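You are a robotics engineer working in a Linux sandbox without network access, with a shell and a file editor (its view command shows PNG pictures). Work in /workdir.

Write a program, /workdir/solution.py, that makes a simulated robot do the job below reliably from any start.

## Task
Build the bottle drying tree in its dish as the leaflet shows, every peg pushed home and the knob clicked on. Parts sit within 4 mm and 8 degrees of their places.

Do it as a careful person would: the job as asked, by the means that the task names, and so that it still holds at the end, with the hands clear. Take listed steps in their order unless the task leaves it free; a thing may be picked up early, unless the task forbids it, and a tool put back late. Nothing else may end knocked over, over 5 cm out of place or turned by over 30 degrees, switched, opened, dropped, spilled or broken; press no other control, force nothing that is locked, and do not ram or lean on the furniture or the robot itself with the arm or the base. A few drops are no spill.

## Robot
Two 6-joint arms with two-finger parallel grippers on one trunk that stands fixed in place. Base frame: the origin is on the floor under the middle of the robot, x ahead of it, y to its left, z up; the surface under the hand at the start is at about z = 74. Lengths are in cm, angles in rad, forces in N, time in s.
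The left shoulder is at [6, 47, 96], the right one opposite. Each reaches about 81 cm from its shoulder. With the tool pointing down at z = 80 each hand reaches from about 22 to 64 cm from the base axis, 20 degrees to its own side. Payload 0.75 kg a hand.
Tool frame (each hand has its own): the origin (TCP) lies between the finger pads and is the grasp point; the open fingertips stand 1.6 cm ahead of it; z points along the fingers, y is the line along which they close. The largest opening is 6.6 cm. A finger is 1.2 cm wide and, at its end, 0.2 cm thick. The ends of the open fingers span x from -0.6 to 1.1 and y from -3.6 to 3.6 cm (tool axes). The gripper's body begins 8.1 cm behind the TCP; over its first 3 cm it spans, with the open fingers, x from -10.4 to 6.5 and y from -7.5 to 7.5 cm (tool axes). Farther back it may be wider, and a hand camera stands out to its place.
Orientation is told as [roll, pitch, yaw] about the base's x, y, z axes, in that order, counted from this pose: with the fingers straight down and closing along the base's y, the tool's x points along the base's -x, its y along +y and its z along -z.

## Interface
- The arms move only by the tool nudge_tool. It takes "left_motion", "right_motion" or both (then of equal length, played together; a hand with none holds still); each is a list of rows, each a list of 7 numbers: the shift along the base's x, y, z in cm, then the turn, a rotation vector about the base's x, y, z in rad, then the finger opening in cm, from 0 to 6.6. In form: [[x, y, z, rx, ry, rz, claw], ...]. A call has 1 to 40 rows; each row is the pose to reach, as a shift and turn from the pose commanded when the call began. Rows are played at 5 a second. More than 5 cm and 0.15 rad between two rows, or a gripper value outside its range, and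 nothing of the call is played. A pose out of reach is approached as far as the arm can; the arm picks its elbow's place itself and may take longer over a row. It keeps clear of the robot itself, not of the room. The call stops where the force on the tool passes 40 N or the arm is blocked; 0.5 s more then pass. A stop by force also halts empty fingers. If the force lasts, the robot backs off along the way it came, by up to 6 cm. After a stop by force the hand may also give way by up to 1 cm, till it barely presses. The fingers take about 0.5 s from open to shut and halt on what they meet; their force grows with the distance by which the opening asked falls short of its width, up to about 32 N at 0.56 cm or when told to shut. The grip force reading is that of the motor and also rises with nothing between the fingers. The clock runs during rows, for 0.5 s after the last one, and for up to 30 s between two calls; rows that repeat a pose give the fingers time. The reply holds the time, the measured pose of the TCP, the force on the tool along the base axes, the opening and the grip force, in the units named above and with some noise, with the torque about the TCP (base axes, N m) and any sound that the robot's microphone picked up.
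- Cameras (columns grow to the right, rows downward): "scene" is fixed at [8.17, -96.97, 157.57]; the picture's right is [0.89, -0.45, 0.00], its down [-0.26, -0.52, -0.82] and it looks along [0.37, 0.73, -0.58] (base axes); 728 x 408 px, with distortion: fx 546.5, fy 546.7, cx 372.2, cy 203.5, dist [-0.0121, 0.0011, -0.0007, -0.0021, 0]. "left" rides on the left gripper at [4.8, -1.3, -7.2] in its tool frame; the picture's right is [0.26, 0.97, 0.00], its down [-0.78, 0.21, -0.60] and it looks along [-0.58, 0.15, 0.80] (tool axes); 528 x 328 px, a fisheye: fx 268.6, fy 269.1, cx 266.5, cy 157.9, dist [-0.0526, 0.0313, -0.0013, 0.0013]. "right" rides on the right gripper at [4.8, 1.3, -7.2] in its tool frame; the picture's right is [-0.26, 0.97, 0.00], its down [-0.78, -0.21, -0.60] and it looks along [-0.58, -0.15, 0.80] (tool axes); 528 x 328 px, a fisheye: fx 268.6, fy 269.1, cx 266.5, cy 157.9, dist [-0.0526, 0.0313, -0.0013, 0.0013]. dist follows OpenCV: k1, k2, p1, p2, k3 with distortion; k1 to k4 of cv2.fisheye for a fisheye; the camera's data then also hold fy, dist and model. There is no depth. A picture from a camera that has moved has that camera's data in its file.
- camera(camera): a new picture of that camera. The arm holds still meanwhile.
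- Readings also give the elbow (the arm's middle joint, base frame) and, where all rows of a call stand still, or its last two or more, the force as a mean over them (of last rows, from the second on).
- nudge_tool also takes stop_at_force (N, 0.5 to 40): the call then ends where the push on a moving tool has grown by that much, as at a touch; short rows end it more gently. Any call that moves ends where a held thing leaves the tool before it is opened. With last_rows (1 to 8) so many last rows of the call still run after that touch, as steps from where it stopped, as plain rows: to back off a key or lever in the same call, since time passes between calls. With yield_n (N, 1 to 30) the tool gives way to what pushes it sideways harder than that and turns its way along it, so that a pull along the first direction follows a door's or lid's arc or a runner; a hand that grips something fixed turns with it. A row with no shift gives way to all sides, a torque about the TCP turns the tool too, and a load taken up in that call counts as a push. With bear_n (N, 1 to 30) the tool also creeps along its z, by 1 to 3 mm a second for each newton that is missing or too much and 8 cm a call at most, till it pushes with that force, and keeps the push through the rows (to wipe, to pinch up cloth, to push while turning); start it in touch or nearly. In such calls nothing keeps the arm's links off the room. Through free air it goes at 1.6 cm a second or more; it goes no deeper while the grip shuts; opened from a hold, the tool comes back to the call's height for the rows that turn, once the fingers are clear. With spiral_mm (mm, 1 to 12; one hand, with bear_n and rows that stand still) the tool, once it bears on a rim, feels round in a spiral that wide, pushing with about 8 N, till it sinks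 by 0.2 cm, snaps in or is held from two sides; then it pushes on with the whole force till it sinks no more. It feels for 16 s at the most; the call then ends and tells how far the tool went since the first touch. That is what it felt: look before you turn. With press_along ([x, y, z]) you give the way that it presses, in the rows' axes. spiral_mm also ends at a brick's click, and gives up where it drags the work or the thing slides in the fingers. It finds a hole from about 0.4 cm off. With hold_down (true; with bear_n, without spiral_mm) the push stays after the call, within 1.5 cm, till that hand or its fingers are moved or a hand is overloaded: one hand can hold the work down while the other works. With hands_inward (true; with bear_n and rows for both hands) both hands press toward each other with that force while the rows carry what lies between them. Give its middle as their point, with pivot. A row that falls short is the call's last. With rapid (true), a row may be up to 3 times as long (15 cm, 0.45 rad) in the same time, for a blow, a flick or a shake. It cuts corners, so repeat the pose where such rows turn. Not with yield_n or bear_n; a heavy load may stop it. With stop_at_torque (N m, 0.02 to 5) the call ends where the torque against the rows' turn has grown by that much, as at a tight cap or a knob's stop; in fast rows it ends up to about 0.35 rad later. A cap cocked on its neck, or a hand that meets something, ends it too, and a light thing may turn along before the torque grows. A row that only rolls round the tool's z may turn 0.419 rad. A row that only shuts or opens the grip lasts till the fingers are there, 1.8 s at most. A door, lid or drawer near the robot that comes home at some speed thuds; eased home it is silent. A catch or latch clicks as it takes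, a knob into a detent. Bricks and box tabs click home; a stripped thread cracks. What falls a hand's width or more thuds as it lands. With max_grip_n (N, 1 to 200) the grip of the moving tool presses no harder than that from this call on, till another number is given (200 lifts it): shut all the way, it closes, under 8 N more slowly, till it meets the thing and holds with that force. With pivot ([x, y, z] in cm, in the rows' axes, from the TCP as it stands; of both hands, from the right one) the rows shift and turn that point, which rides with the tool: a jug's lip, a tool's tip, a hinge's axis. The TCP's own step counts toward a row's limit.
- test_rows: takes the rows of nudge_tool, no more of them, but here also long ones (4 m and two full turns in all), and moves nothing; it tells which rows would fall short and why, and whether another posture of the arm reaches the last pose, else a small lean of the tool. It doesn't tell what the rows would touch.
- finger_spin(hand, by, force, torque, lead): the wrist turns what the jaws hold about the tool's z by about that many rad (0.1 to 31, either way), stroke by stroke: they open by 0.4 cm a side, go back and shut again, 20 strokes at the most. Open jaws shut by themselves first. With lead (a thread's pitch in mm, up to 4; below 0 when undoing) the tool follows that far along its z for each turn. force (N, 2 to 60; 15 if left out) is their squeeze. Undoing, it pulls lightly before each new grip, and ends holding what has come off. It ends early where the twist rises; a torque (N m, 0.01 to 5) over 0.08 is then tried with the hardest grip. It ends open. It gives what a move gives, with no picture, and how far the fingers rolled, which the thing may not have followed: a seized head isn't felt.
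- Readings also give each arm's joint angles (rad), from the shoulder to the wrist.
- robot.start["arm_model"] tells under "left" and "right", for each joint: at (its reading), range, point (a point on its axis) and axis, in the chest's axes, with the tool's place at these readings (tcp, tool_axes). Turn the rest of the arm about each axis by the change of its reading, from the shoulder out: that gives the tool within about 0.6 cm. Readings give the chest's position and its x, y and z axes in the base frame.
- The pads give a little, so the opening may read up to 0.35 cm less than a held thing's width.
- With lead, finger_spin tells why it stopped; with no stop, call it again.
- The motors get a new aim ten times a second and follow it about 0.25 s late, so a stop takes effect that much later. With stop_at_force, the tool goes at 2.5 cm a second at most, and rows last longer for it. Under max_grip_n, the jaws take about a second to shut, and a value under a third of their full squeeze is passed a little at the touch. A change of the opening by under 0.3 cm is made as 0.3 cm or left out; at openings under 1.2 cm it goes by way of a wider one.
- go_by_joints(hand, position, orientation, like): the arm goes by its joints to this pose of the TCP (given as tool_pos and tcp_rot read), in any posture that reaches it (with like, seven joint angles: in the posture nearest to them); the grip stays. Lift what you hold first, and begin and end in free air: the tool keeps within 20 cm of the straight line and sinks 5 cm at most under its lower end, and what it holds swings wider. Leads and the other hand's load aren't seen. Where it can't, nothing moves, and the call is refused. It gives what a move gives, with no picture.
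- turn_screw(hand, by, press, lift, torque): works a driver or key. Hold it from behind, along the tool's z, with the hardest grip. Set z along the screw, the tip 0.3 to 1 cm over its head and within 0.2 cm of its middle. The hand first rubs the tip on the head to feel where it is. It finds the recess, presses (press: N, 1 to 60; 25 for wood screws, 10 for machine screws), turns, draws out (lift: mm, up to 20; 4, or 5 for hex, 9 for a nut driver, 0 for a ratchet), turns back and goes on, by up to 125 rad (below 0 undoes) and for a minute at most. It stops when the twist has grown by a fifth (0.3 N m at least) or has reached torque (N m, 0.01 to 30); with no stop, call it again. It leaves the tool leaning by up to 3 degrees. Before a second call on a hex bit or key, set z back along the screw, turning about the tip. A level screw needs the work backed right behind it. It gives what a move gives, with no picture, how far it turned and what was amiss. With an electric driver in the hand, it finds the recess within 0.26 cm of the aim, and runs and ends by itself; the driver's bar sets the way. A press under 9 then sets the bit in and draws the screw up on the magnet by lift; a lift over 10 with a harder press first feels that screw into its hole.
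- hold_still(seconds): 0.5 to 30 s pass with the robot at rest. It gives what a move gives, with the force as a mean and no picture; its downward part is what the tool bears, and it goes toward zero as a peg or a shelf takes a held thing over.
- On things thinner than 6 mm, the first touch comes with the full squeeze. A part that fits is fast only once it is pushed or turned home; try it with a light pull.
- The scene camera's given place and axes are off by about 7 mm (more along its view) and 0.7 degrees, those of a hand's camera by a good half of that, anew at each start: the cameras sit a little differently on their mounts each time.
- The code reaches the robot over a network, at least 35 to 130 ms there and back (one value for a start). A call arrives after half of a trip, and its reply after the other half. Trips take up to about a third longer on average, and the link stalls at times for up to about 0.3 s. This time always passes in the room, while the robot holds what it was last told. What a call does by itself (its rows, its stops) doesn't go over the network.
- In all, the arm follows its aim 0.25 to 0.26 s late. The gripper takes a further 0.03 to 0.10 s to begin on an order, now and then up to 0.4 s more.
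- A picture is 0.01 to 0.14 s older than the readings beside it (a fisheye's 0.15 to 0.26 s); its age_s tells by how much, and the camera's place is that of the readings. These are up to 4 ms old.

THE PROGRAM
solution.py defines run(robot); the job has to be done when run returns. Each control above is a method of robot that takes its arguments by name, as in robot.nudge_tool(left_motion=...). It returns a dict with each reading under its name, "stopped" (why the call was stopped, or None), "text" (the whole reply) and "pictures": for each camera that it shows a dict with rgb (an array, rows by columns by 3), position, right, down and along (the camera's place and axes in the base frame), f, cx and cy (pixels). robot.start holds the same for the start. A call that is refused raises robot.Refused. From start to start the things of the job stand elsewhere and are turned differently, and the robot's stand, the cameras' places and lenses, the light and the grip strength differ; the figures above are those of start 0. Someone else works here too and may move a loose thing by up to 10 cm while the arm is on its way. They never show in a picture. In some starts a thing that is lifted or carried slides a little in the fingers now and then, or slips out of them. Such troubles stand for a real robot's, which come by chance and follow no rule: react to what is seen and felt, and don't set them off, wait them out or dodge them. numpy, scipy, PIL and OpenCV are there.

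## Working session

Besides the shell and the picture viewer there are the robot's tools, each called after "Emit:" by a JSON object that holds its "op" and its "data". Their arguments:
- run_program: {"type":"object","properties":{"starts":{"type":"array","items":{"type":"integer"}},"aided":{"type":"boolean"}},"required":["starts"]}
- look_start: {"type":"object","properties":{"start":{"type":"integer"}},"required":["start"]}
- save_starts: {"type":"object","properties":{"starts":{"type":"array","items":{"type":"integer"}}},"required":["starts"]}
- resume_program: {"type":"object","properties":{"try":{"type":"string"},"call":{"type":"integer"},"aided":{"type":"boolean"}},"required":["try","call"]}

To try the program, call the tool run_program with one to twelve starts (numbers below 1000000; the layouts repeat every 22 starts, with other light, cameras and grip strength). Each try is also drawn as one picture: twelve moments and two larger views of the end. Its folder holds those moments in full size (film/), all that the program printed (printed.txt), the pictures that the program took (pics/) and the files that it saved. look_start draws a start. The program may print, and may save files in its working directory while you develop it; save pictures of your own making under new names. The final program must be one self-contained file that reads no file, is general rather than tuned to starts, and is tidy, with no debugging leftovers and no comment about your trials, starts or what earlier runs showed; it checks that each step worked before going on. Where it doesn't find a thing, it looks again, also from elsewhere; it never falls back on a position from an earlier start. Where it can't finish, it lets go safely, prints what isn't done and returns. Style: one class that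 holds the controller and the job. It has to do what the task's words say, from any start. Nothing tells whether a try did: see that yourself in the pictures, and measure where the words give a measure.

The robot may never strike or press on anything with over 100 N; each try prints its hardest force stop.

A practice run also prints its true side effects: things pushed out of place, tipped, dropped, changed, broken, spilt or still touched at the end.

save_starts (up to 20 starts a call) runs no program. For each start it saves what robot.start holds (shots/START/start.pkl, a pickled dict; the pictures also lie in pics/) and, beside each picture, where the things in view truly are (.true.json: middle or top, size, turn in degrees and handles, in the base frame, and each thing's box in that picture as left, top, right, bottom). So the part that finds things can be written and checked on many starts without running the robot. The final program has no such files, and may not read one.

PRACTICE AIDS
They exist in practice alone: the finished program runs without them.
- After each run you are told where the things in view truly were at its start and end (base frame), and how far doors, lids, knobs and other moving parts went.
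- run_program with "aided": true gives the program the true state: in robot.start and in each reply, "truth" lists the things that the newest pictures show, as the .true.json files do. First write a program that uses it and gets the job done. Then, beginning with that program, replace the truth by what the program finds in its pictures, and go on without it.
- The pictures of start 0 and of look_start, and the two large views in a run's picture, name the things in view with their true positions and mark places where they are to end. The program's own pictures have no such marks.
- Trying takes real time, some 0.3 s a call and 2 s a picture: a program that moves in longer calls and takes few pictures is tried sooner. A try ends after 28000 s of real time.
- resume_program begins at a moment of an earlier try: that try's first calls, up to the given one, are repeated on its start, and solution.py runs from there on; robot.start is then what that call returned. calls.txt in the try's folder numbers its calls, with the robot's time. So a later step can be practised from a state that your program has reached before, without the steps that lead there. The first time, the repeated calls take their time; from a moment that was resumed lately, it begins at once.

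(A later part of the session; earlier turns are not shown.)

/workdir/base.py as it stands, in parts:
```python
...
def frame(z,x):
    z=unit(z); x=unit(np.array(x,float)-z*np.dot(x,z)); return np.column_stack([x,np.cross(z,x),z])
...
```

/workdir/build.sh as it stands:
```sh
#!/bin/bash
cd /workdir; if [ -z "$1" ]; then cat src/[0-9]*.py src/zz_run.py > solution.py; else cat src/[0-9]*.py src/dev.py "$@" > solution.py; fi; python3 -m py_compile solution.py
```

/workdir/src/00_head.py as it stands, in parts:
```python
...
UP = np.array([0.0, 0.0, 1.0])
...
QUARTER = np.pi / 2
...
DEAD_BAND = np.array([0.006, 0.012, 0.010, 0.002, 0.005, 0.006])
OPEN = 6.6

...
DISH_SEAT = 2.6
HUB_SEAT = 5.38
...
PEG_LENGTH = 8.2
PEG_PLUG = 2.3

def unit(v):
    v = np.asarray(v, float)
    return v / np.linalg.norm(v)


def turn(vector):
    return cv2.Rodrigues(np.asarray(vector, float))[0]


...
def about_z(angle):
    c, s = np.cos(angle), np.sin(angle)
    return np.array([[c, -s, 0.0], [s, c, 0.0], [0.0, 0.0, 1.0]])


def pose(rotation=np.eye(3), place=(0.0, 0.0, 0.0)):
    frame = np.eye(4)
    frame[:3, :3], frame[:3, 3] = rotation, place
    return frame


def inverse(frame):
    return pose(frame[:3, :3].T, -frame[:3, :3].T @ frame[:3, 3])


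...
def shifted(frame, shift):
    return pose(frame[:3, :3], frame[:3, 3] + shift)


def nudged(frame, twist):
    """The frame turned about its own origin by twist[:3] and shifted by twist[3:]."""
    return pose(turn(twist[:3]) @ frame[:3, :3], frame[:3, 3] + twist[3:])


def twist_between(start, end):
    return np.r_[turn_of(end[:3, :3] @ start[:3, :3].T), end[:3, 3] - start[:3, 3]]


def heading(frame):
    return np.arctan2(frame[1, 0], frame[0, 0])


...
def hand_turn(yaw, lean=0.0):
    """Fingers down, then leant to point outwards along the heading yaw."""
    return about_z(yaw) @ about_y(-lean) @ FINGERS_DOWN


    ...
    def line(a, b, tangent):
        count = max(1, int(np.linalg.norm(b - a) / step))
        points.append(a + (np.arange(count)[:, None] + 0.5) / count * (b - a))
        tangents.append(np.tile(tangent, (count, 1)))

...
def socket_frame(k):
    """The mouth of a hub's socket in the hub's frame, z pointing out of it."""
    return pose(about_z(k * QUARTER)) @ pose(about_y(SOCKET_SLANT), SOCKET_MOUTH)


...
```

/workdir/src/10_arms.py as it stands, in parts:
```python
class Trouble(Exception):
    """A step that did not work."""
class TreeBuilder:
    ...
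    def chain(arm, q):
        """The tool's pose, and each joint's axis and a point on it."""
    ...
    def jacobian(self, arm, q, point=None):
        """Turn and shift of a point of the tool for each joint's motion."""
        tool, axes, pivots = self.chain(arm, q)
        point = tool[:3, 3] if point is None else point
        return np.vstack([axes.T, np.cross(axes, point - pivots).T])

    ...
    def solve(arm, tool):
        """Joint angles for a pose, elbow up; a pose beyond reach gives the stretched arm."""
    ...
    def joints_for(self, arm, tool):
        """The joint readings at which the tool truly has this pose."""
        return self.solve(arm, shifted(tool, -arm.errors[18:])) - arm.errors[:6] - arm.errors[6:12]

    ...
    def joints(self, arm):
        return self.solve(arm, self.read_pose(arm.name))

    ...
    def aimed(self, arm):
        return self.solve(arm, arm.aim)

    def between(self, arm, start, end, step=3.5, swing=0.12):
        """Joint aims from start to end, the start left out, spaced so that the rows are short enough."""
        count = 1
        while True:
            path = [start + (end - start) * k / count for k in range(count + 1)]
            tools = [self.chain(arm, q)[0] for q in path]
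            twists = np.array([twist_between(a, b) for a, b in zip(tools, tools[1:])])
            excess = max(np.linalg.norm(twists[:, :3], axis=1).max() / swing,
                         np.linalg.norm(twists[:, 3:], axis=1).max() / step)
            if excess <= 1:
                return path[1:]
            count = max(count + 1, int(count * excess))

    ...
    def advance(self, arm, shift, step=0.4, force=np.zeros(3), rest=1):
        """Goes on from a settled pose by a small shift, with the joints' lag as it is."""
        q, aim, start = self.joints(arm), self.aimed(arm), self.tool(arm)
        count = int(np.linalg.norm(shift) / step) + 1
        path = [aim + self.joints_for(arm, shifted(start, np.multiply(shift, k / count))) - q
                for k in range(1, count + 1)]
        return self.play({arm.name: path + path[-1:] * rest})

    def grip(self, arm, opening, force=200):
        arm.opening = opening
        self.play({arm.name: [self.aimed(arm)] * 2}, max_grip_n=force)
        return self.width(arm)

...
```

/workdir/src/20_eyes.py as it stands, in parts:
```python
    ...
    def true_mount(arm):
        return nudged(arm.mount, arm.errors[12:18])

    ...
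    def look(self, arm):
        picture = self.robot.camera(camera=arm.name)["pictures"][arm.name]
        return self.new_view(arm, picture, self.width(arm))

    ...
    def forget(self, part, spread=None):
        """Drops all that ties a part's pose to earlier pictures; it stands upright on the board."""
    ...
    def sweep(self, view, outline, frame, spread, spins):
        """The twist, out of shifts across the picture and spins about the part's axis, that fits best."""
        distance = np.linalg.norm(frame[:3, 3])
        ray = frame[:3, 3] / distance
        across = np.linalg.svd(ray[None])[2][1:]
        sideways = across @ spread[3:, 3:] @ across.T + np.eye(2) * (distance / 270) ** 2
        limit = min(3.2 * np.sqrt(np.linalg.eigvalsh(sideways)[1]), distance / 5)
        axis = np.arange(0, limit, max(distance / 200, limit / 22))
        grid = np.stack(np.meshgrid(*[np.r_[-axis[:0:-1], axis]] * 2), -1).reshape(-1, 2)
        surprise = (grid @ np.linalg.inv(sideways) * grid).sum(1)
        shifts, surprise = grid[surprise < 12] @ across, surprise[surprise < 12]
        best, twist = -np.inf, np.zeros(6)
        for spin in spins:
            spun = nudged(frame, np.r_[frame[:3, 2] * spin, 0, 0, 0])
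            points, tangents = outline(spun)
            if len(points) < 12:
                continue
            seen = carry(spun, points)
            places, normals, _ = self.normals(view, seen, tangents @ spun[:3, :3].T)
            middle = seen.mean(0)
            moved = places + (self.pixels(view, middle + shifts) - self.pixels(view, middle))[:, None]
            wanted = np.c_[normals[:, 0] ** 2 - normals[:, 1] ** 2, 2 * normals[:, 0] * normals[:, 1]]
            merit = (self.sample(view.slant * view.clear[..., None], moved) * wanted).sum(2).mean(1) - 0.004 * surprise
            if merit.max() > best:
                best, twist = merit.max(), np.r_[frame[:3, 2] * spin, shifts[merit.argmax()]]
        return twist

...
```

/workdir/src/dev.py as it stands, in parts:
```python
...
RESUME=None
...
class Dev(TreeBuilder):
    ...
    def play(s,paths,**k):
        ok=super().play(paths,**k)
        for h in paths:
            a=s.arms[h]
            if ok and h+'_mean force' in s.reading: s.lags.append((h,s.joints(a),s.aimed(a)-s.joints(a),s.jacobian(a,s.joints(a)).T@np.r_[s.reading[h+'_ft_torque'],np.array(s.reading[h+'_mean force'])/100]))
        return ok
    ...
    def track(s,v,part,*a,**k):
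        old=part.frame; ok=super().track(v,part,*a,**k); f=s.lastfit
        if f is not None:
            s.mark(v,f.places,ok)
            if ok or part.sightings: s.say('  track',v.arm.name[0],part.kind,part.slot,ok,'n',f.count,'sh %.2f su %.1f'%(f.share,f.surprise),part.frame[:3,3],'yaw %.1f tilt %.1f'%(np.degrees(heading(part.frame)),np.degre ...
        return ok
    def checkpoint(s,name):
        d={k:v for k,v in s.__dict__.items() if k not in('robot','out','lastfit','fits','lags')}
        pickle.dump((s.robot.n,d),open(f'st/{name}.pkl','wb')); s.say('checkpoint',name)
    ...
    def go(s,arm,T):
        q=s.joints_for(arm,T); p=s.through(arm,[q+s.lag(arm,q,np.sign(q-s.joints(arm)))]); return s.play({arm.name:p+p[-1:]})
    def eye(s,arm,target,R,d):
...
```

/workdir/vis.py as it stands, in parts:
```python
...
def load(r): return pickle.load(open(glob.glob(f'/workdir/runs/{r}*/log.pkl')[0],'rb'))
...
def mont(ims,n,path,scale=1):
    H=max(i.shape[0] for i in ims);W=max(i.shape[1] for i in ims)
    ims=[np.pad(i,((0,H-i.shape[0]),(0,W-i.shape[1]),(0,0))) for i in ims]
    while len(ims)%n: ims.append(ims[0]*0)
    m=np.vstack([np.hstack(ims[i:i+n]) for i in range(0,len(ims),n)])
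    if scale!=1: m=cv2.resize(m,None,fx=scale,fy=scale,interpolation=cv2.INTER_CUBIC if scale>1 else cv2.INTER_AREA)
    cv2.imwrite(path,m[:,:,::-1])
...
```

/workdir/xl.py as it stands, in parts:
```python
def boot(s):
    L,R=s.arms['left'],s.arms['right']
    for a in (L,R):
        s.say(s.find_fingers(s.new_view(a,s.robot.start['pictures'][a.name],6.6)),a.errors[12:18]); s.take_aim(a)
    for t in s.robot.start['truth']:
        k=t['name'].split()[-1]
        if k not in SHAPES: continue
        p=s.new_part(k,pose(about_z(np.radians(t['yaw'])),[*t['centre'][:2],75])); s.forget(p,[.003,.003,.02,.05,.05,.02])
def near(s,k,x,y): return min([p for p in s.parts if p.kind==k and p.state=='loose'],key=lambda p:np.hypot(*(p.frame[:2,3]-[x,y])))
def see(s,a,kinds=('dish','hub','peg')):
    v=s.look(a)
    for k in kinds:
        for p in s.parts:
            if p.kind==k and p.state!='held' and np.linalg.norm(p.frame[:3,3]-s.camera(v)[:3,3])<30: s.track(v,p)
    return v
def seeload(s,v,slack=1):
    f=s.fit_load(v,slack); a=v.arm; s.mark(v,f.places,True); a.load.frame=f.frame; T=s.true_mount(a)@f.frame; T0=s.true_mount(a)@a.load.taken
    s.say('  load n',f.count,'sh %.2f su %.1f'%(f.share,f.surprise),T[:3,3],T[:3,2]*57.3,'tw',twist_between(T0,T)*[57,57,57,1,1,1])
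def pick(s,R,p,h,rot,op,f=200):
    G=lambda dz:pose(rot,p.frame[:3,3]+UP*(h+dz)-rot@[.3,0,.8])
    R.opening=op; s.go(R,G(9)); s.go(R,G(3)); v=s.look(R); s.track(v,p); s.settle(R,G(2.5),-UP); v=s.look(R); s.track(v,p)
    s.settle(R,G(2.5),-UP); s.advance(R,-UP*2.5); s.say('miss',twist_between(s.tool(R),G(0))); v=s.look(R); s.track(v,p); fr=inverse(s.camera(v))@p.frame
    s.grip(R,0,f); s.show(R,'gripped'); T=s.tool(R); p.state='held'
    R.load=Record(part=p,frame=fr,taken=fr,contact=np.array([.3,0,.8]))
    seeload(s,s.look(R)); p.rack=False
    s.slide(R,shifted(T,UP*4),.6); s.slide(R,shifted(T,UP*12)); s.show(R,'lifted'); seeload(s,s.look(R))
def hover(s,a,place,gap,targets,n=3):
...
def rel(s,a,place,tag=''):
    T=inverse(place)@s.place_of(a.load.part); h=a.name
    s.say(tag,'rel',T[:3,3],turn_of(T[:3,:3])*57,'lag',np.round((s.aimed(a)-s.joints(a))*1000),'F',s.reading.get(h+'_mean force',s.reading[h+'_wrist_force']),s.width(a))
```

```bash
cd /workdir; cat runs/010*/dev.txt | cut -c1-200
```

```text
[62 77]   !! None {'left hand out of reach, approached as far as the arm can': 'row 10 (row 10: the arm would meet the other arm; short by 1.0 cm and 0.017 rad)', 'the right wrist leant on something, 
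[63 80]   !! None {'the right wrist leant on something, up to 10 N': ''}
[66 82]   track r peg 102 True n 156 sh 0.94 su 0.7 [ 34.49 -29.51  75.  ] yaw -90.0 tilt 0.0 d [-0.01 -0.    0.  ]
[70 88]   track r peg 102 True n 198 sh 0.89 su 2.1 [ 34.48 -29.51  75.01] yaw -90.0 tilt 0.1 d [-0.01 -0.01  0.  ]
[74 96] miss [-0.   -0.    0.    0.28  0.06 -0.14]
[75 96]   track r peg 102 True n 236 sh 0.82 su 0.8 [ 34.48 -29.51  75.01] yaw -90.0 tilt 0.1 d [-0. -0.  0.]
[76 97] gripped right [ 34.45 -29.36  83.1 ] lag [  3.  33.   2. -21.  -9.  22.] F [1.0, 0.5, 3.3] w 1.06 32.8
[77 97]   load n 178 sh 0.82 su 5.2 [ 0.04 -0.14  8.08] [ -0.37   0.78 -57.29] tw [ 0.69  0.43 -0.41 -0.    0.06 -0.03]
[79 101] lifted right [ 34.72 -29.21  95.41] lag [  0.  -4.   8. -15. -19.   8.] F [0.2, 0.2, -2.2] w 1.04 33.1
[80 101]   load n 109 sh 0.72 su 4.3 [ 0.03 -0.06  8.05] [ -0.36  -0.06 -57.3 ] tw [-0.15  0.42 -0.49 -0.01  0.14 -0.05]
[83 106]   load n 109 sh 0.83 su 4.4 [ 0.02 -0.04  8.08] [ -0.34  -0.2  -57.3 ] tw [-0.28  0.4  -0.53 -0.02  0.16 -0.02]
[83 106]   track r hub 78 True n 213 sh 0.74 su 3.5 [37.01 -0.98 77.6 ] yaw -90.1 tilt 0.1 d [0.01 0.   0.  ]
[83 106]   track r dish 42 True n 334 sh 0.91 su 1.9 [37.02 -0.97 74.99] yaw -90.2 tilt 0.1 d [-0.  0. -0.]
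[83 106]   hover miss [ 0.76 -1.36 -0.47] [ 0.04  0.41 -0.34]
[87 111]   load n 111 sh 0.87 su 5.2 [0.05 0.01 8.06] [ -0.54  -0.43 -57.3 ] tw [-0.58  0.51 -0.56  0.01  0.21 -0.04]
[87 111]   track r hub 78 True n 218 sh 0.81 su 1.5 [37.01 -0.98 77.6 ] yaw -90.1 tilt 0.1 d [-0. -0.  0.]
[87 111]   track r dish 42 True n 327 sh 0.90 su 1.0 [37.02 -0.97 74.98] yaw -90.2 tilt 0.1 d [-0. -0. -0.]
[87 111]   hover miss [ 0.31 -0.36  0.09] [-0.02  0.18  0.01]
[91 117]   load n 111 sh 0.86 su 5.3 [0.06 0.01 8.06] [ -0.59  -0.53 -57.29] tw [-0.68  0.55 -0.57  0.01  0.22 -0.04]
[91 117]   track r hub 78 True n 229 sh 0.80 su 0.9 [37.01 -0.98 77.6 ] yaw -90.1 tilt 0.1 d [-0. -0.  0.]
[91 117]   track r dish 42 True n 327 sh 0.90 su 1.2 [37.02 -0.97 74.98] yaw -90.2 tilt 0.1 d [ 0.  0. -0.]
[91 117]   hover miss [-0.25  0.02 -0.28] [ 0.04 -0.03  0.04]
[91 117] checkpoint hover
[93 118] 0 rel [-0.06 -0.06  2.37] [-0.1   0.36  0.35] lag [ 14.   0.   6.  -9. -38.   1.] F [-2.64, -2.4, 1.09] 1.04
[94 119] 1 rel [-0.05 -0.03  2.22] [-0.08  0.35  0.52] lag [ 16.   5.   4.  -5. -41.   1.] F [-2.92, -4.42, 2.99] 1.04
[95 120] 2 rel [0.04 0.1  2.03] [0.09 0.42 0.3 ] lag [ 21.   7.   5.  -6. -44.   0.] F [-4.18, -6.74, 5.46] 1.04
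[96 122] 3 rel [0.12 0.21 1.79] [0.3  0.37 0.21] lag [ 24.   9.   4.  -9. -44.   2.] F [-5.02, -8.75, 7.07] 1.04
[97 122]   load n 100 sh 0.85 su 5.8 [-0.02  0.12  8.04] [  0.61  -1.53 -57.28] tw [-1.68 -0.64 -0.2  -0.07  0.32 -0.06]
[97 122]   track r hub 78 True n 226 sh 0.79 su 0.6 [37.   -0.97 77.62] yaw -89.2 tilt 0.9 d [-0.02  0.    0.02]
[99 123] 4 rel [0.02 0.24 1.6 ] [0.8  0.75 0.06] lag [ 26.  13.   4.  -5. -44.  -4.] F [-5.55, -9.87, 9.39] 1.06
[100 124] 5 rel [0.03 0.26 1.22] [0.85 0.79 0.06] lag [ 27.  11.   4.  -8. -44.  -1.] F [-5.72, -9.87, 9.6] 1.06
[101 126] 6 rel [0.03 0.26 0.95] [0.79 0.93 0.14] lag [ 29.  12.   4.  -7. -49.   1.] F [-5.76, -10.11, 9.7] 1.06
[102 127] 7 rel [0.05 0.26 0.67] [0.83 0.89 0.14] lag [ 30.  15.   3.  -6. -48.   1.] F [-5.89, -10.32, 9.64] 1.06
[103 127]   load n 95 sh 0.89 su 8.7 [0.01 0.17 7.98] [  0.62  -1.32 -57.28] tw [-1.46 -0.65 -0.28 -0.03  0.37 -0.12]
[103 127]   track r hub 78 True n 227 sh 0.77 su 0.2 [37.   -0.98 77.63] yaw -88.0 tilt 0.9 d [ 0.01 -0.01  0.01]
[105 128] 8 rel [0.01 0.18 0.48] [1.47 0.09 0.13] lag [ 30.  18.  -0.  -5. -47.  -0.] F [-5.69, -12.27, 11.56] 1.06
[106 129] 9 rel [0.11 0.31 0.4 ] [1.68 0.13 0.13] lag [ 36.  24.  -2.  -6. -51.   3.] F [-7.27, -15.92, 15.13] 1.07
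[107 129]   load n 92 sh 0.90 su 14.4 [0.02 0.29 7.91] [  0.71  -2.3  -57.25] tw [-2.44 -0.75 -0.29 -0.03  0.5  -0.19]
[107 129]   track r hub 78 True n 226 sh 0.81 su 0.1 [37.02 -1.01 77.63] yaw -87.7 tilt 1.1 d [ 0.02 -0.03 -0.  ]
[109 131] 10 rel [-0.01  0.27  0.09] [1.17 0.61 0.06] lag [ 37.  23.   0.  -3. -53.  -1.] F [-7.99, -16.13, 15.81] 1.07
[110 132] 11 rel [-0.04  0.27 -0.24] [1.17 0.77 0.06] lag [ 37.  23.   0.  -6. -56.   2.] F [-8.62, -15.98, 15.66] 1.07
[111 132]   load n 65 sh 0.86 su 14.5 [-0.17  0.27  7.87] [  2.25  -2.15 -57.22] tw [-2.3  -2.28 -0.2  -0.22  0.47 -0.23]
[111 132]   track r hub 78 True n 223 sh 0.82 su 0.1 [37.   -0.96 77.62] yaw -87.3 tilt 1.1 d [-0.02  0.05 -0.02]
[113 133] 12 rel [-0.12  0.41 -0.58] [2.56 1.56 0.06] lag [ 36.  20.   1.  -8. -54.   3.] F [-8.28, -15.9, 16.04] 1.07
[114 134] 13 rel [-0.1   0.43 -0.81] [2.73 1.57 0.06] lag [ 38.  24.  -3. -13. -54.   9.] F [-8.15, -15.47, 16.21] 1.07
[115 134]   load n 43 sh 0.79 su 9.7 [-0.3   0.12  7.72] [  1.79  -1.3  -57.26] tw [-1.45 -1.82 -0.25 -0.35  0.33 -0.38]
[115 134]   track r hub 78 True n 221 sh 0.76 su 0.1 [37.03 -0.96 77.61] yaw -87.1 tilt 0.9 d [ 0.03  0.   -0.01]
[117 136] 14 rel [-0.12  0.57 -0.89] [2.88 0.64 0.05] lag [ 38.  28.  -5.  -7. -54.   3.] F [-8.04, -15.83, 16.04] 1.07
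[118 137] 15 rel [-0.1   0.58 -1.28] [2.97 0.56 0.04] lag [ 37.  27.  -6. -10. -51.   5.] F [-7.9, -15.7, 16.21] 1.07
[119 137]   load n 25 sh 0.76 su 6.9 [-0.55 -0.06  7.88] [  2.09  -0.21 -57.26] tw [-0.37 -2.12 -0.16 -0.6   0.15 -0.23]
[119 137]   track r hub 78 True n 211 sh 0.78 su 0.2 [37.02 -0.91 77.6 ] yaw -87.6 tilt 0.6 d [-0.01  0.05 -0.01]
```

```bash
cd /workdir; python3 -c "
import pickle,vis,numpy as np
L=pickle.load(open('runs/010_start13/log.pkl','rb'))
ims=[o['pictures']['left']['rgb'][::-1,::-1] for n,c,k,o in L if c=='camera' and k['camera']=='left']
ims2=[o['pictures']['right']['rgb'][::-1,::-1] for n,c,k,o in L if c=='camera' and k['camera']=='right' and n>=91]
vis.mont(ims[:1]+ims[2::2]+ims2[:1]+ims2[2::2]+[ims[-1]],3,'v/a.png',1.0)
print([o['text'] for n,c,k,o in L if n==62][0])
"
```

```text
t: 77.4
left_tool_pos: [31.42, 6.96, 94.31]
left_tcp_rot: [0.049, -0.173, -0.359]
left_wrist_force: [0.2, 13.2, 2.8]
left_ft_torque: [-1.44, 0.11, 0.69]
left_width: 6.59
left_grasp_force: 0.1
left_joint angles: [1.068, 0.372, 0.0, 1.463, -0.161, 1.213, 0.761]
left_elbow: [13.9, 32.62, 121.79]
left hand out of reach, approached as far as the arm can: row 10 (row 10: the arm would meet the other arm; short by 1.0 cm and 0.017 rad)
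right_tool_pos: [38.19, -0.78, 93.72]
right_tcp_rot: [-0.016, -0.185, 0.803]
right_wrist_force: [1.6, 0.5, -1.8]
right_ft_torque: [-0.13, 0.07, 0.02]
right_width: 3.98
right_grasp_force: 0.1
right_joint angles: [0.979, 0.651, 0.0, 1.018, -0.049, 1.295, 0.187]
right_elbow: [18.8, -28.01, 116.31]
left joints allow a turn about the tool's z of: [0.0, -2.269]
the right wrist leant on something, up to 10 N
chest position: [-0.01, 0.01, 96.0]
chest axes: [[1.0, 0.0, 0.0], [0.0, 1.0, 0.0], [0.0, 0.0, 1.0]]
stops so far: 1, the hardest at 44 N
```

View /workdir/v/a.png

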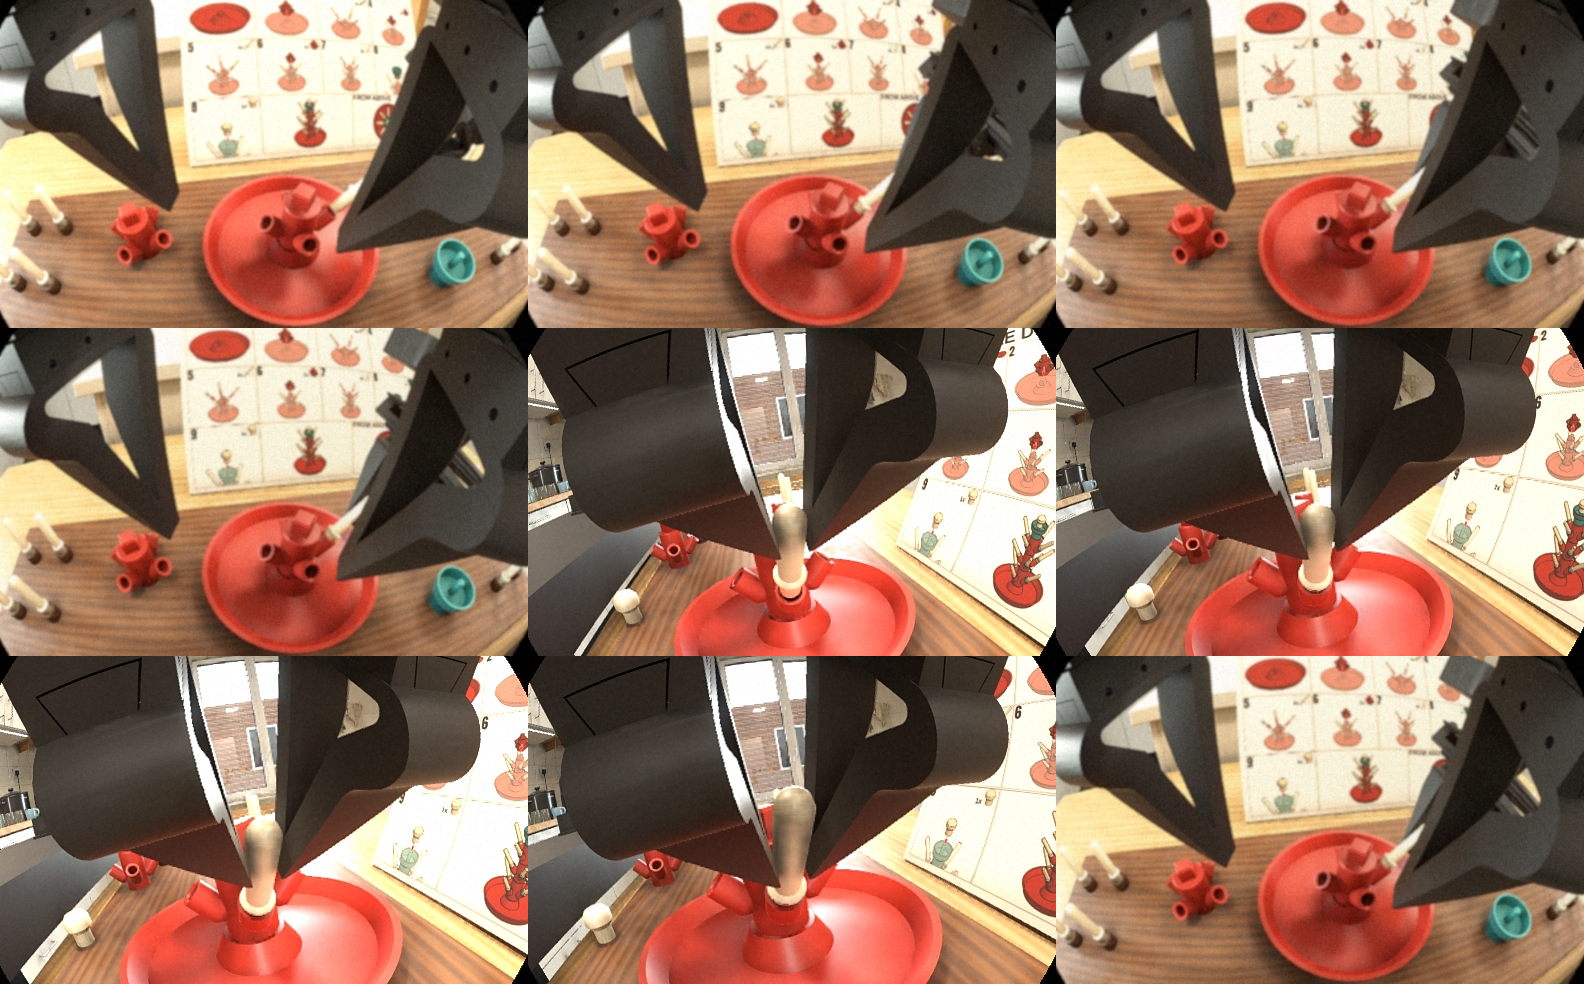

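```bash
cd /workdir; python3 -c "
import pickle,vis,numpy as np
L=pickle.load(open('runs/010_start13/log.pkl','rb'))
ims=[o['pictures']['left']['rgb'][::-1,::-1][165:255,280:370] for n,c,k,o in L if c=='camera' and k['camera']=='left']
ims2=[o['pictures']['right']['rgb'][::-1,::-1][210:300,215:305] for n,c,k,o in L if c=='camera' and k['camera']=='right' and n>=91]
vis.mont(ims[:4]+ims[-1:]+ims2[:4]+ims2[-1:],5,'v/a.png',4.0)
"; python3 - <<'E'
import pickle,numpy as np
np.set_printoptions(precision=2,suppress=True,linewidth=170)
L=pickle.load(open('/workdir/runs/010_start13/lags.pkl','rb'))
for h,q,l,t in L[-22:]: print(h,q,l*1000,t)
E
```

```text
right [ 0.56  0.2   2.15 -0.01  0.78 -0.26] [  3.2   32.54   1.72 -21.24  -9.46  21.59] [-0.19 -0.96 -0.97 -0.13 -0.21 -0.01]
right [ 0.67  0.37  1.92  1.05  0.63 -1.75] [ 13.66   0.35   6.1   -8.63 -37.84   0.7 ] [ 0.26 -0.14  0.96 -0.19  0.51  0.01]
right [ 0.68  0.38  1.92  1.05  0.62 -1.75] [ 16.3    5.3    4.25  -4.78 -40.72   0.94] [-0.19 -0.85  0.94 -0.27  0.61 -0.01]
right [ 0.68  0.38  1.91  1.06  0.62 -1.76] [ 21.01   7.14   4.9   -6.19 -44.23   0.43] [-0.36 -1.79  1.04 -0.29  0.95 -0.02]
right [ 0.68  0.39  1.91  1.07  0.61 -1.76] [ 23.72   9.04   4.1   -8.74 -43.6    2.34] [-0.69 -2.31  1.28 -0.32  1.11  0.03]
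right [ 0.68  0.4   1.9   1.07  0.61 -1.76] [ 26.43  12.6    3.83  -4.78 -44.28  -3.59] [-0.78 -3.27  1.   -0.24  1.32  0.04]
right [ 0.68  0.41  1.9   1.08  0.61 -1.77] [ 26.51  11.43   4.16  -7.52 -44.1   -0.96] [-0.66 -3.39  0.96 -0.28  1.34 -0.03]
right [ 0.69  0.42  1.89  1.09  0.6  -1.77] [ 28.89  12.42   4.28  -6.67 -48.63   0.97] [-0.71 -3.37  1.05 -0.3   1.37 -0.01]
right [ 0.69  0.42  1.89  1.09  0.6  -1.78] [ 29.55  14.74   2.53  -6.15 -48.31   0.7 ] [-0.73 -3.35  1.13 -0.31  1.35 -0.01]
right [ 0.69  0.43  1.89  1.1   0.59 -1.78] [ 30.09  18.48  -0.02  -5.21 -47.2   -0.31] [-1.39 -4.08  1.02 -0.34  1.34  0.02]
right [ 0.69  0.43  1.88  1.11  0.59 -1.79] [ 36.05  23.69  -2.1   -5.89 -51.17   2.95] [-1.86 -5.45  1.17 -0.4   1.7   0.  ]
right [ 0.7   0.44  1.88  1.11  0.59 -1.79] [ 36.5   22.71   0.43  -3.3  -52.76  -1.18] [-1.62 -5.71  1.22 -0.38  1.86 -0.01]
right [ 0.7   0.45  1.87  1.12  0.59 -1.8 ] [ 37.41  22.73   0.37  -5.87 -55.69   1.52] [-1.31 -5.56  1.45 -0.38  2.02  0.02]
right [ 0.7   0.47  1.86  1.13  0.58 -1.8 ] [ 36.32  20.41   1.23  -8.08 -54.31   3.23] [-1.4  -5.75  1.27 -0.37  1.92  0.  ]
right [ 0.71  0.47  1.86  1.14  0.58 -1.81] [ 37.95  24.21  -3.3  -13.12 -53.57   8.9 ] [-1.28 -5.84  1.14 -0.3   1.97  0.02]
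right [ 0.71  0.48  1.86  1.14  0.57 -1.81] [ 38.21  27.67  -5.14  -7.17 -53.9    3.34] [-1.4  -5.76  1.22 -0.36  1.91 -0.01]
right [ 0.72  0.49  1.85  1.15  0.56 -1.82] [ 36.87  27.45  -5.98  -9.88 -50.62   5.1 ] [-1.44 -5.86  1.13 -0.3   1.85  0.02]
```

View /workdir/v/a.png

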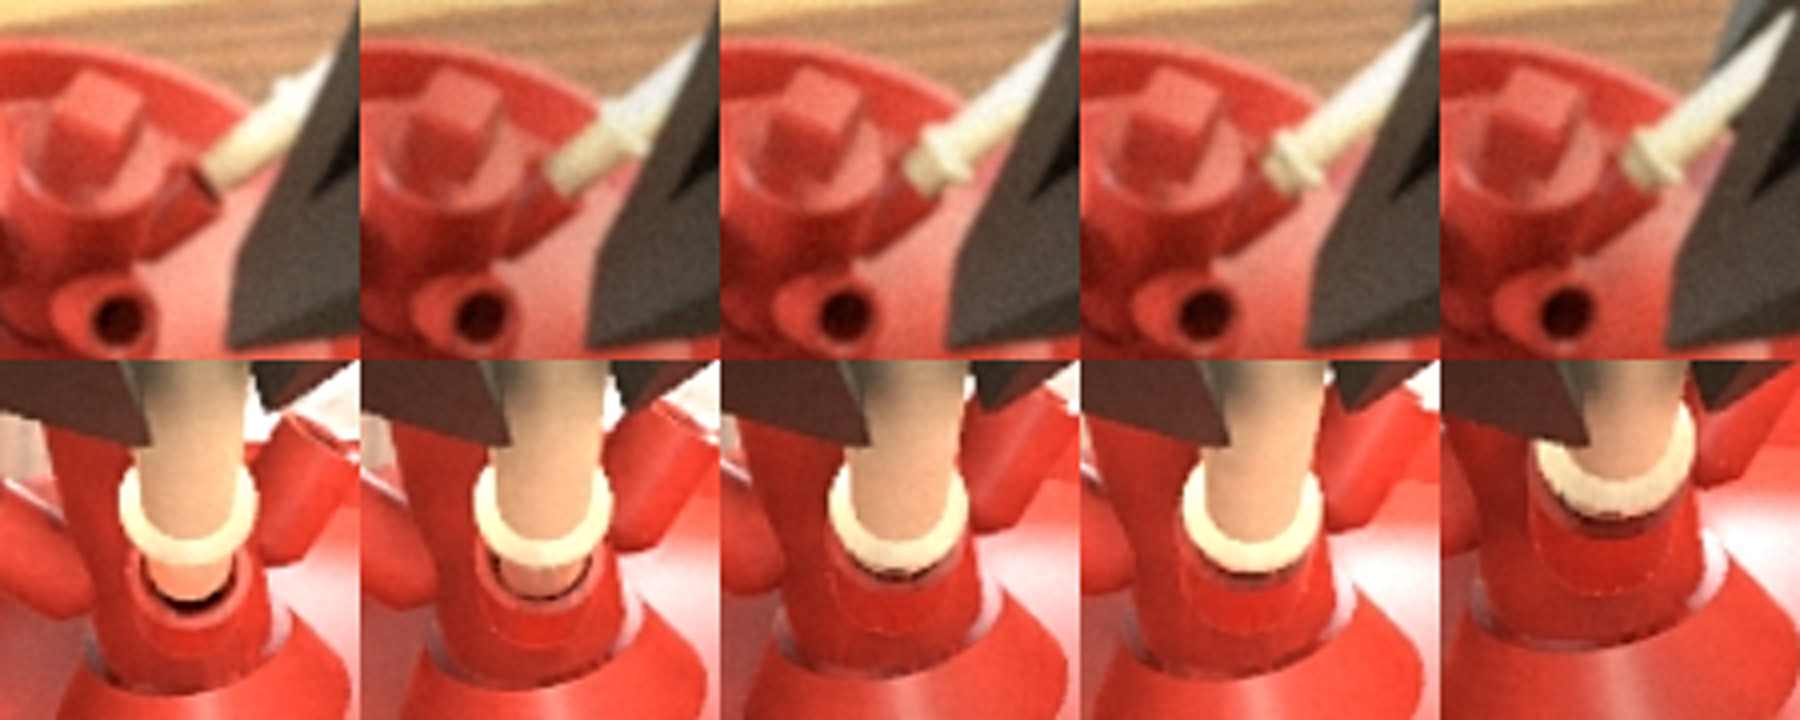

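```bash
cd /workdir; ls runs/006_start13/film; python3 -c "
import pickle,vis,numpy as np,cv2
im=cv2.imread('runs/006_start13/film.png')[...,::-1]
L=pickle.load(open('runs/006_start13/log.pkl','rb'))
a=[o['pictures']['right']['rgb'][::-1,::-1] for n,c,k,o in L if n==105][0]
vis.mont([cv2.resize(im[780:990,860:1030][::-1,::-1],None,fx=4,fy=4,interpolation=cv2.INTER_CUBIC),cv2.resize(a,None,fx=2.4,fy=2.4,interpolation=cv2.INTER_CUBIC)],2,'v/a.png')
"
```

```text
00_0s.png
01_11s.png
02_27s.png
03_45s.png
04_57s.png
05_69s.png
06_87s.png
07_99s.png
08_111s.png
09_124s.png
10_151s.png
11_162s.png
```

View /workdir/v/a.png

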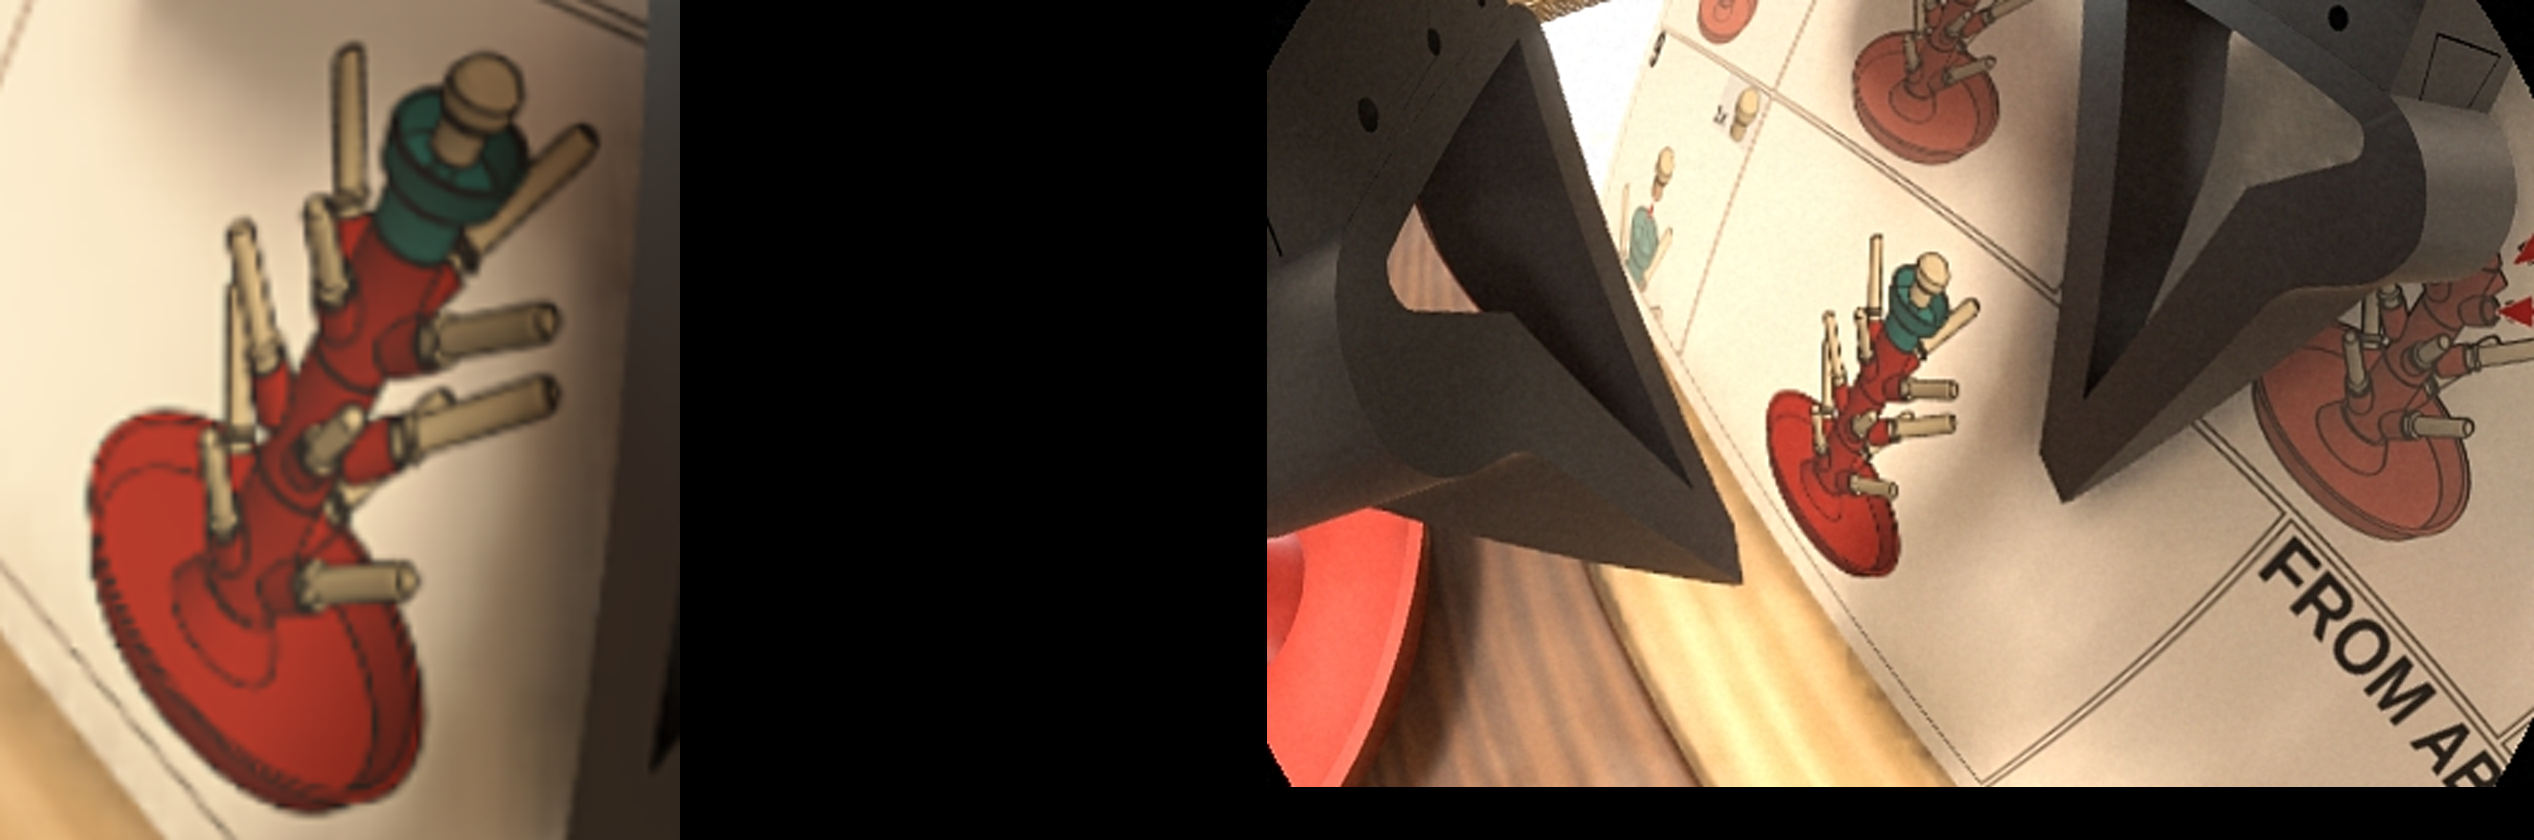

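```bash
cd /workdir
python3 - <<'E'
p='src/10_arms.py'; s=open(p).read()
a=s.index('    def between(self'); b=s.index('    def grip(self')
s=s[:a]+'''    def between(self, arm, start, end, pace):
        """Joint aims from start to end, the start left out, with rows of at most pace cm."""
        count = int(abs(end - start).max() / 0.15) + 1
        while True:
            path = [start + (end - start) * k / count for k in range(count + 1)]
            tools = [self.chain(arm, q)[0] for q in path]
            twists = np.array([twist_between(a, b) for a, b in zip(tools, tools[1:])])
            excess = max(np.linalg.norm(twists[:, :3], axis=1).max() * 28,
                         np.linalg.norm(twists[:, 3:], axis=1).max()) / pace
            if excess <= 1:
                return path[1:]
            count = max(count + 1, int(count * excess))

    def through(self, arm, aims, pace=3.5):
        path = [self.aimed(arm)]
        for q in aims:
            path += self.between(arm, path[-1], q, pace)
        if not self.play({arm.name: path[1:] + path[-1:]}):
            raise Trouble("the arm was stopped on its way")

    def lag(self, arm, q, ways):
        """How far the aim must lead joints that move these ways, against friction and weight."""
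        tool, _, pivots = self.chain(arm, q)
        outward = about_z(arm.sign * q[0])[:, 0]
        hand = (tool[:3, 3] + pivots[3]) / 2
        sag = np.array([0, 4.2e-4 * (hand - pivots[1]) @ outward, 2.5e-4 * (hand - pivots[2]) @ outward, 0, 0, 0])
        return DEAD_BAND * ways - sag + arm.trim

    def follow(self, arm, tools):
        """Moves the tool through closely spaced true poses."""
        q, aims = self.joints(arm), []
        stations = [self.joints_for(arm, tool) for tool in tools]
        ways = np.clip((self.aimed(arm) - q - self.lag(arm, q, np.zeros(6))) / DEAD_BAND, -1, 1)
        for previous, q in zip([q] + stations, stations):
            ways = np.clip(ways + (q - previous) / 0.002, -1, 1)
            aims.append(q + self.lag(arm, q, ways))
        self.through(arm, aims)

    def slide(self, arm, goal, step=1.0):
        """Moves the tool to a true pose along a straight line."""
        start = self.tool(arm)
        twist = twist_between(start, goal)
        count = int(max(np.linalg.norm(twist[3:]), 25 * np.linalg.norm(twist[:3])) / step) + 1
        self.follow(arm, [nudged(start, twist * k / count) for k in range(1, count + 1)])

    def rates(self, arm, q, direction):
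        """The joints' motion for each cm that the tool goes in a direction."""
        return np.linalg.solve(self.jacobian(arm, q), np.r_[0, 0, 0, direction])

    def settle(self, arm, goal, direction, tolerance=0.05, tries=4):
        """Brings the tool exactly to a true pose, each joint arriving the way it will go on."""
        q = self.joints_for(arm, goal)
        rates = self.rates(arm, q, direction)
        back = np.sign(rates) * (2.4 * DEAD_BAND + 0.002) + 0.5 * rates
        for _ in range(tries):
            aim = q + self.lag(arm, q, np.sign(rates))
            self.through(arm, [aim - back * share for share in (1, 1, 0.3, 0.15, 0.05, 0)], 2.0)
            arm.trim = np.clip(arm.trim + 0.85 * (q - self.joints(arm)), -0.03, 0.03)
            if sideways(self.tool(arm)[:3, 3] - goal[:3, 3], direction) < tolerance:
                break

    def press(self, arm, goal, direction, push):
        """Aims at a true pose, going in a direction, and pushes on there with a force vector."""
        q = self.joints_for(arm, goal)
        give = self.jacobian(arm, q)[3:].T @ push / STIFFNESS
        aim = q + self.lag(arm, q, np.sign(self.rates(arm, q, direction))) + give
        self.through(arm, [(aim + self.aimed(arm)) / 2, aim], 1.0)

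    def relax(self, arm):
        """Ends a push without pulling."""
        q = self.joints(arm)
        aim = q + self.lag(arm, q, np.zeros(6))
        self.through(arm, [(aim + self.aimed(arm)) / 2, aim], 1.0)

'''+s[b:]
open(p,'w').write(s)
p='src/00_head.py'; s=open(p).read()
s=s.replace("OPEN = 6.6","STIFFNESS = np.array([7000, 26000, 22000, 3000, 7500, 2000])\nOPEN = 6.6")
s=s.replace('''def turn(vector):''','''def sideways(vector, direction):
    return np.linalg.norm(np.cross(vector, direction))


def turn(vector):''')
s=s.replace("PEG_PLUG = 2.3","PEG_COLLAR = 2.3\nSOCKET_DEPTH = 1.9").replace("PEG_PLUG","PEG_COLLAR")
open(p,'w').write(s)
p='src/20_eyes.py'; s=open(p).read()
s=s.replace("sideways = across","flat = across").replace("eigvalsh(sideways)","eigvalsh(flat)").replace("inv(sideways)","inv(flat)")
open(p,'w').write(s)
p='src/dev.py'; s=open(p).read()
s=s.replace("p=s.through(arm,[q+s.lag(arm,q,np.sign(q-s.joints(arm)))]); return s.play({arm.name:p+p[-1:]})","s.through(arm,[q+s.lag(arm,q,np.sign(q-s.joints(arm)))])")
open(p,'w').write(s)
p='xl.py'; s=open(p).read()
s=s.replace("s.settle(R,G(2.5),-UP); s.advance(R,-UP*2.5);","s.settle(R,G(2.5),-UP); s.slide(R,G(0),.5);").replace("R.opening=op; s.go(R,G(9)); s.go(R,G(3));","R.opening=op; s.go(R,G(11)); s.slide(R,G(6));")
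s+='''
def spun(s,a,S,T):
    cur=(T@(s.true_mount(a)@a.load.frame)[:3,:3])
    return S@pose(about_z(heading(pose(S[:3,:3].T@cur))))
def push(s,a,place,fmax,bias=0,each=None):
    ax=-place[:3,2]; goal=place@inverse(s.true_mount(a)@a.load.frame); F=0
    left=lambda:(goal[:3,3]-s.tool(a)[:3,3])@ax
    for i in range(30):
        l=left(); s.press(a,shifted(goal,-ax*(l-.35)),ax,unit(ax-UP*bias)*F); rel(s,a,place,'F=%.0f'%F)
        if each: each(i)
        if l-left()<.22: F+=3
        if F>fmax or left()<-1.5: break
def release(s,a,place,op):
    p=a.load.part; s.relax(a); rel(s,a,place,'relaxed'); s.grip(a,op); p.state='built'; p.frame=place; a.load=None; T=s.tool(a); s.slide(a,shifted(T,-T[:3,2]*7))
'''
open(p,'w').write(s)
E
cat > x5.py <<'E'
def job(s):
    L,R=s.arms['left'],s.arms['right']; boot(s)
    s.go(L,pose(hand_turn(-.3),[33,24,98]));see(s,L)
    s.go(L,pose(hand_turn(-.9),[33,22,90]));see(s,L)
    PL=pose(hand_turn(-.3),[28,34,100]); PR=pose(hand_turn(.3),[28,-34,100]); s.go(L,PL)
    s.go(R,pose(hand_turn(.3),[33,-22,96]));see(s,R)
    s.go(R,pose(hand_turn(.9),[33,-14,92]));see(s,R)
    d=near(s,'dish',0,0); par=d; seat=DISH_SEAT; H=[]
    for a,xy,yaw,park,off in((R,(41,-18),.785,PR,0),(L,(40,15),np.radians(-69),PL,0),(L,(23,19),np.radians(-30),PL,np.pi/4)):
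        h=near(s,'hub',*xy); pick(s,a,h,6.3,hand_turn(yaw,.3),4); s.slide(a,shifted(s.tool(a),UP*8*(len(H)>0)))
        base=par.frame@pose(about_z(np.pi/4*(len(H)>0)),UP*seat)
        k=np.round((heading(h.frame)-yaw+(.9 if a is R else -.9)-heading(base))/QUARTER)
        place=lambda:par.frame@pose(about_z(np.pi/4*(len(H)>0)+k*QUARTER),UP*seat)
        hover(s,a,place,2.2,[d]+H,2); push(s,a,place(),6); release(s,a,place(),4); s.forget(h,[.01,.01,.05,.2,.2,.2]); see(s,a,('dish','hub')); s.go(a,park)
        par=h; seat=HUB_SEAT; H.append(h)
    p=near(s,'peg',34,-29); pick(s,R,p,4.2,hand_turn(.9),3); s.slide(R,shifted(s.tool(R),UP*8))
    k=np.argmin([(h.frame@socket_frame(k))[1,3] for k in range(4)])
    place=lambda:spun(s,R,h.frame@socket_frame(k)@pose(place=-UP*SOCKET_DEPTH),hand_turn(1.57,.715))
    hover(s,R,place,2.4,H); s.checkpoint('hover')
    def each(i):
        if i%4==3:
            v=s.look(R); seeload(s,v,3)
            for q in H+[d]: s.forget(q,[.03,.03,.05,.5,.5,.1]); s.track(v,q)
    push(s,R,place(),27,.1,each); s.relax(R); each(3); s.checkpoint('pushed')
E
./build.sh xl.py x5.py
```

```text
(no output)
```

Emit:
{"op": "run_program", "data": {"starts": [13], "aided": true}}

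```text
start 13: the program ran to its end; ended at 253 s after 170 calls; force stops 0; side effects: tree peg8 is still touched; picture: runs/011_start13/film.png
truly, at the start (base frame, cm): bottle tree dish middle [37.0, -1.0, 77.1], turned -90.0 degrees; bottle tree hub middle [39.6, 15.2, 78.5], turned -114.0 degrees; bottle peg middle [26.0, 27.5, 79.1], turned -90.0 degrees; bottle peg middle [34.5, 27.5, 79.1], turned -90.0 degrees; bottle peg middle [43.0, 27.5, 79.1], turned -90.0 degrees; bottle peg middle [26.0, 33.5, 79.1], turned -90.0 degrees; bottle tree hub middle [41.5, -18.5, 78.5], turned -90.0 degrees; bottle peg middle [34.5, 33.5, 79.1], turned -90.0 degrees; bottle peg middle [43.0, 33.5, 79.1], turned -90.0 degrees; bottle peg middle [26.0, -29.5, 79.1], turned -90.0 degrees; bottle peg middle [34.5, -29.5, 79.1], turned -90.0 degrees; bottle tree hub middle [23.4, 18.9, 78.5], turned 15.0 degrees; bottle peg middle [43.0, -29.5, 79.1], turned -90.0 degrees; bottle peg middle [26.0, -35.5, 79.1], turned -90.0 degrees; bottle peg middle [34.5, -35.5, 79.1], turned -90.0 degrees; bottle peg middle [43.0, -35.5, 79.1], turned -90.0 degrees
truly, at the end (base frame, cm): bottle tree dish middle [37.0, -1.0, 77.1], turned -90.0 degrees; bottle tree hub middle [37.0, -0.8, 86.5], turned -135.0 degrees; bottle peg middle [26.0, 27.5, 79.1], turned -90.0 degrees; bottle peg middle [34.5, 27.5, 79.1], turned -90.0 degrees; bottle peg middle [43.0, 27.5, 79.1], turned -90.0 degrees; bottle peg middle [26.0, 33.5, 79.1], turned -90.0 degrees; bottle tree hub middle [37.0, -0.9, 81.1], turned -90.0 degrees; bottle peg middle [34.5, 33.5, 79.1], turned -90.0 degrees; bottle peg middle [43.0, 33.5, 79.1], turned -90.0 degrees; bottle peg middle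 [26.0, -29.5, 79.1], turned -90.0 degrees; bottle peg middle [37.0, -4.6, 92.2], turned -40.0 degrees; bottle tree hub middle [45.4, -1.0, 78.8], turned 177.0 degrees; bottle peg middle [43.0, -29.5, 79.1], turned -90.0 degrees; bottle peg middle [26.0, -35.5, 79.1], turned -90.0 degrees; bottle peg middle [34.5, -35.5, 79.1], turned -90.0 degrees; bottle peg middle [43.0, -35.5, 79.1], turned -90.0 degrees
```

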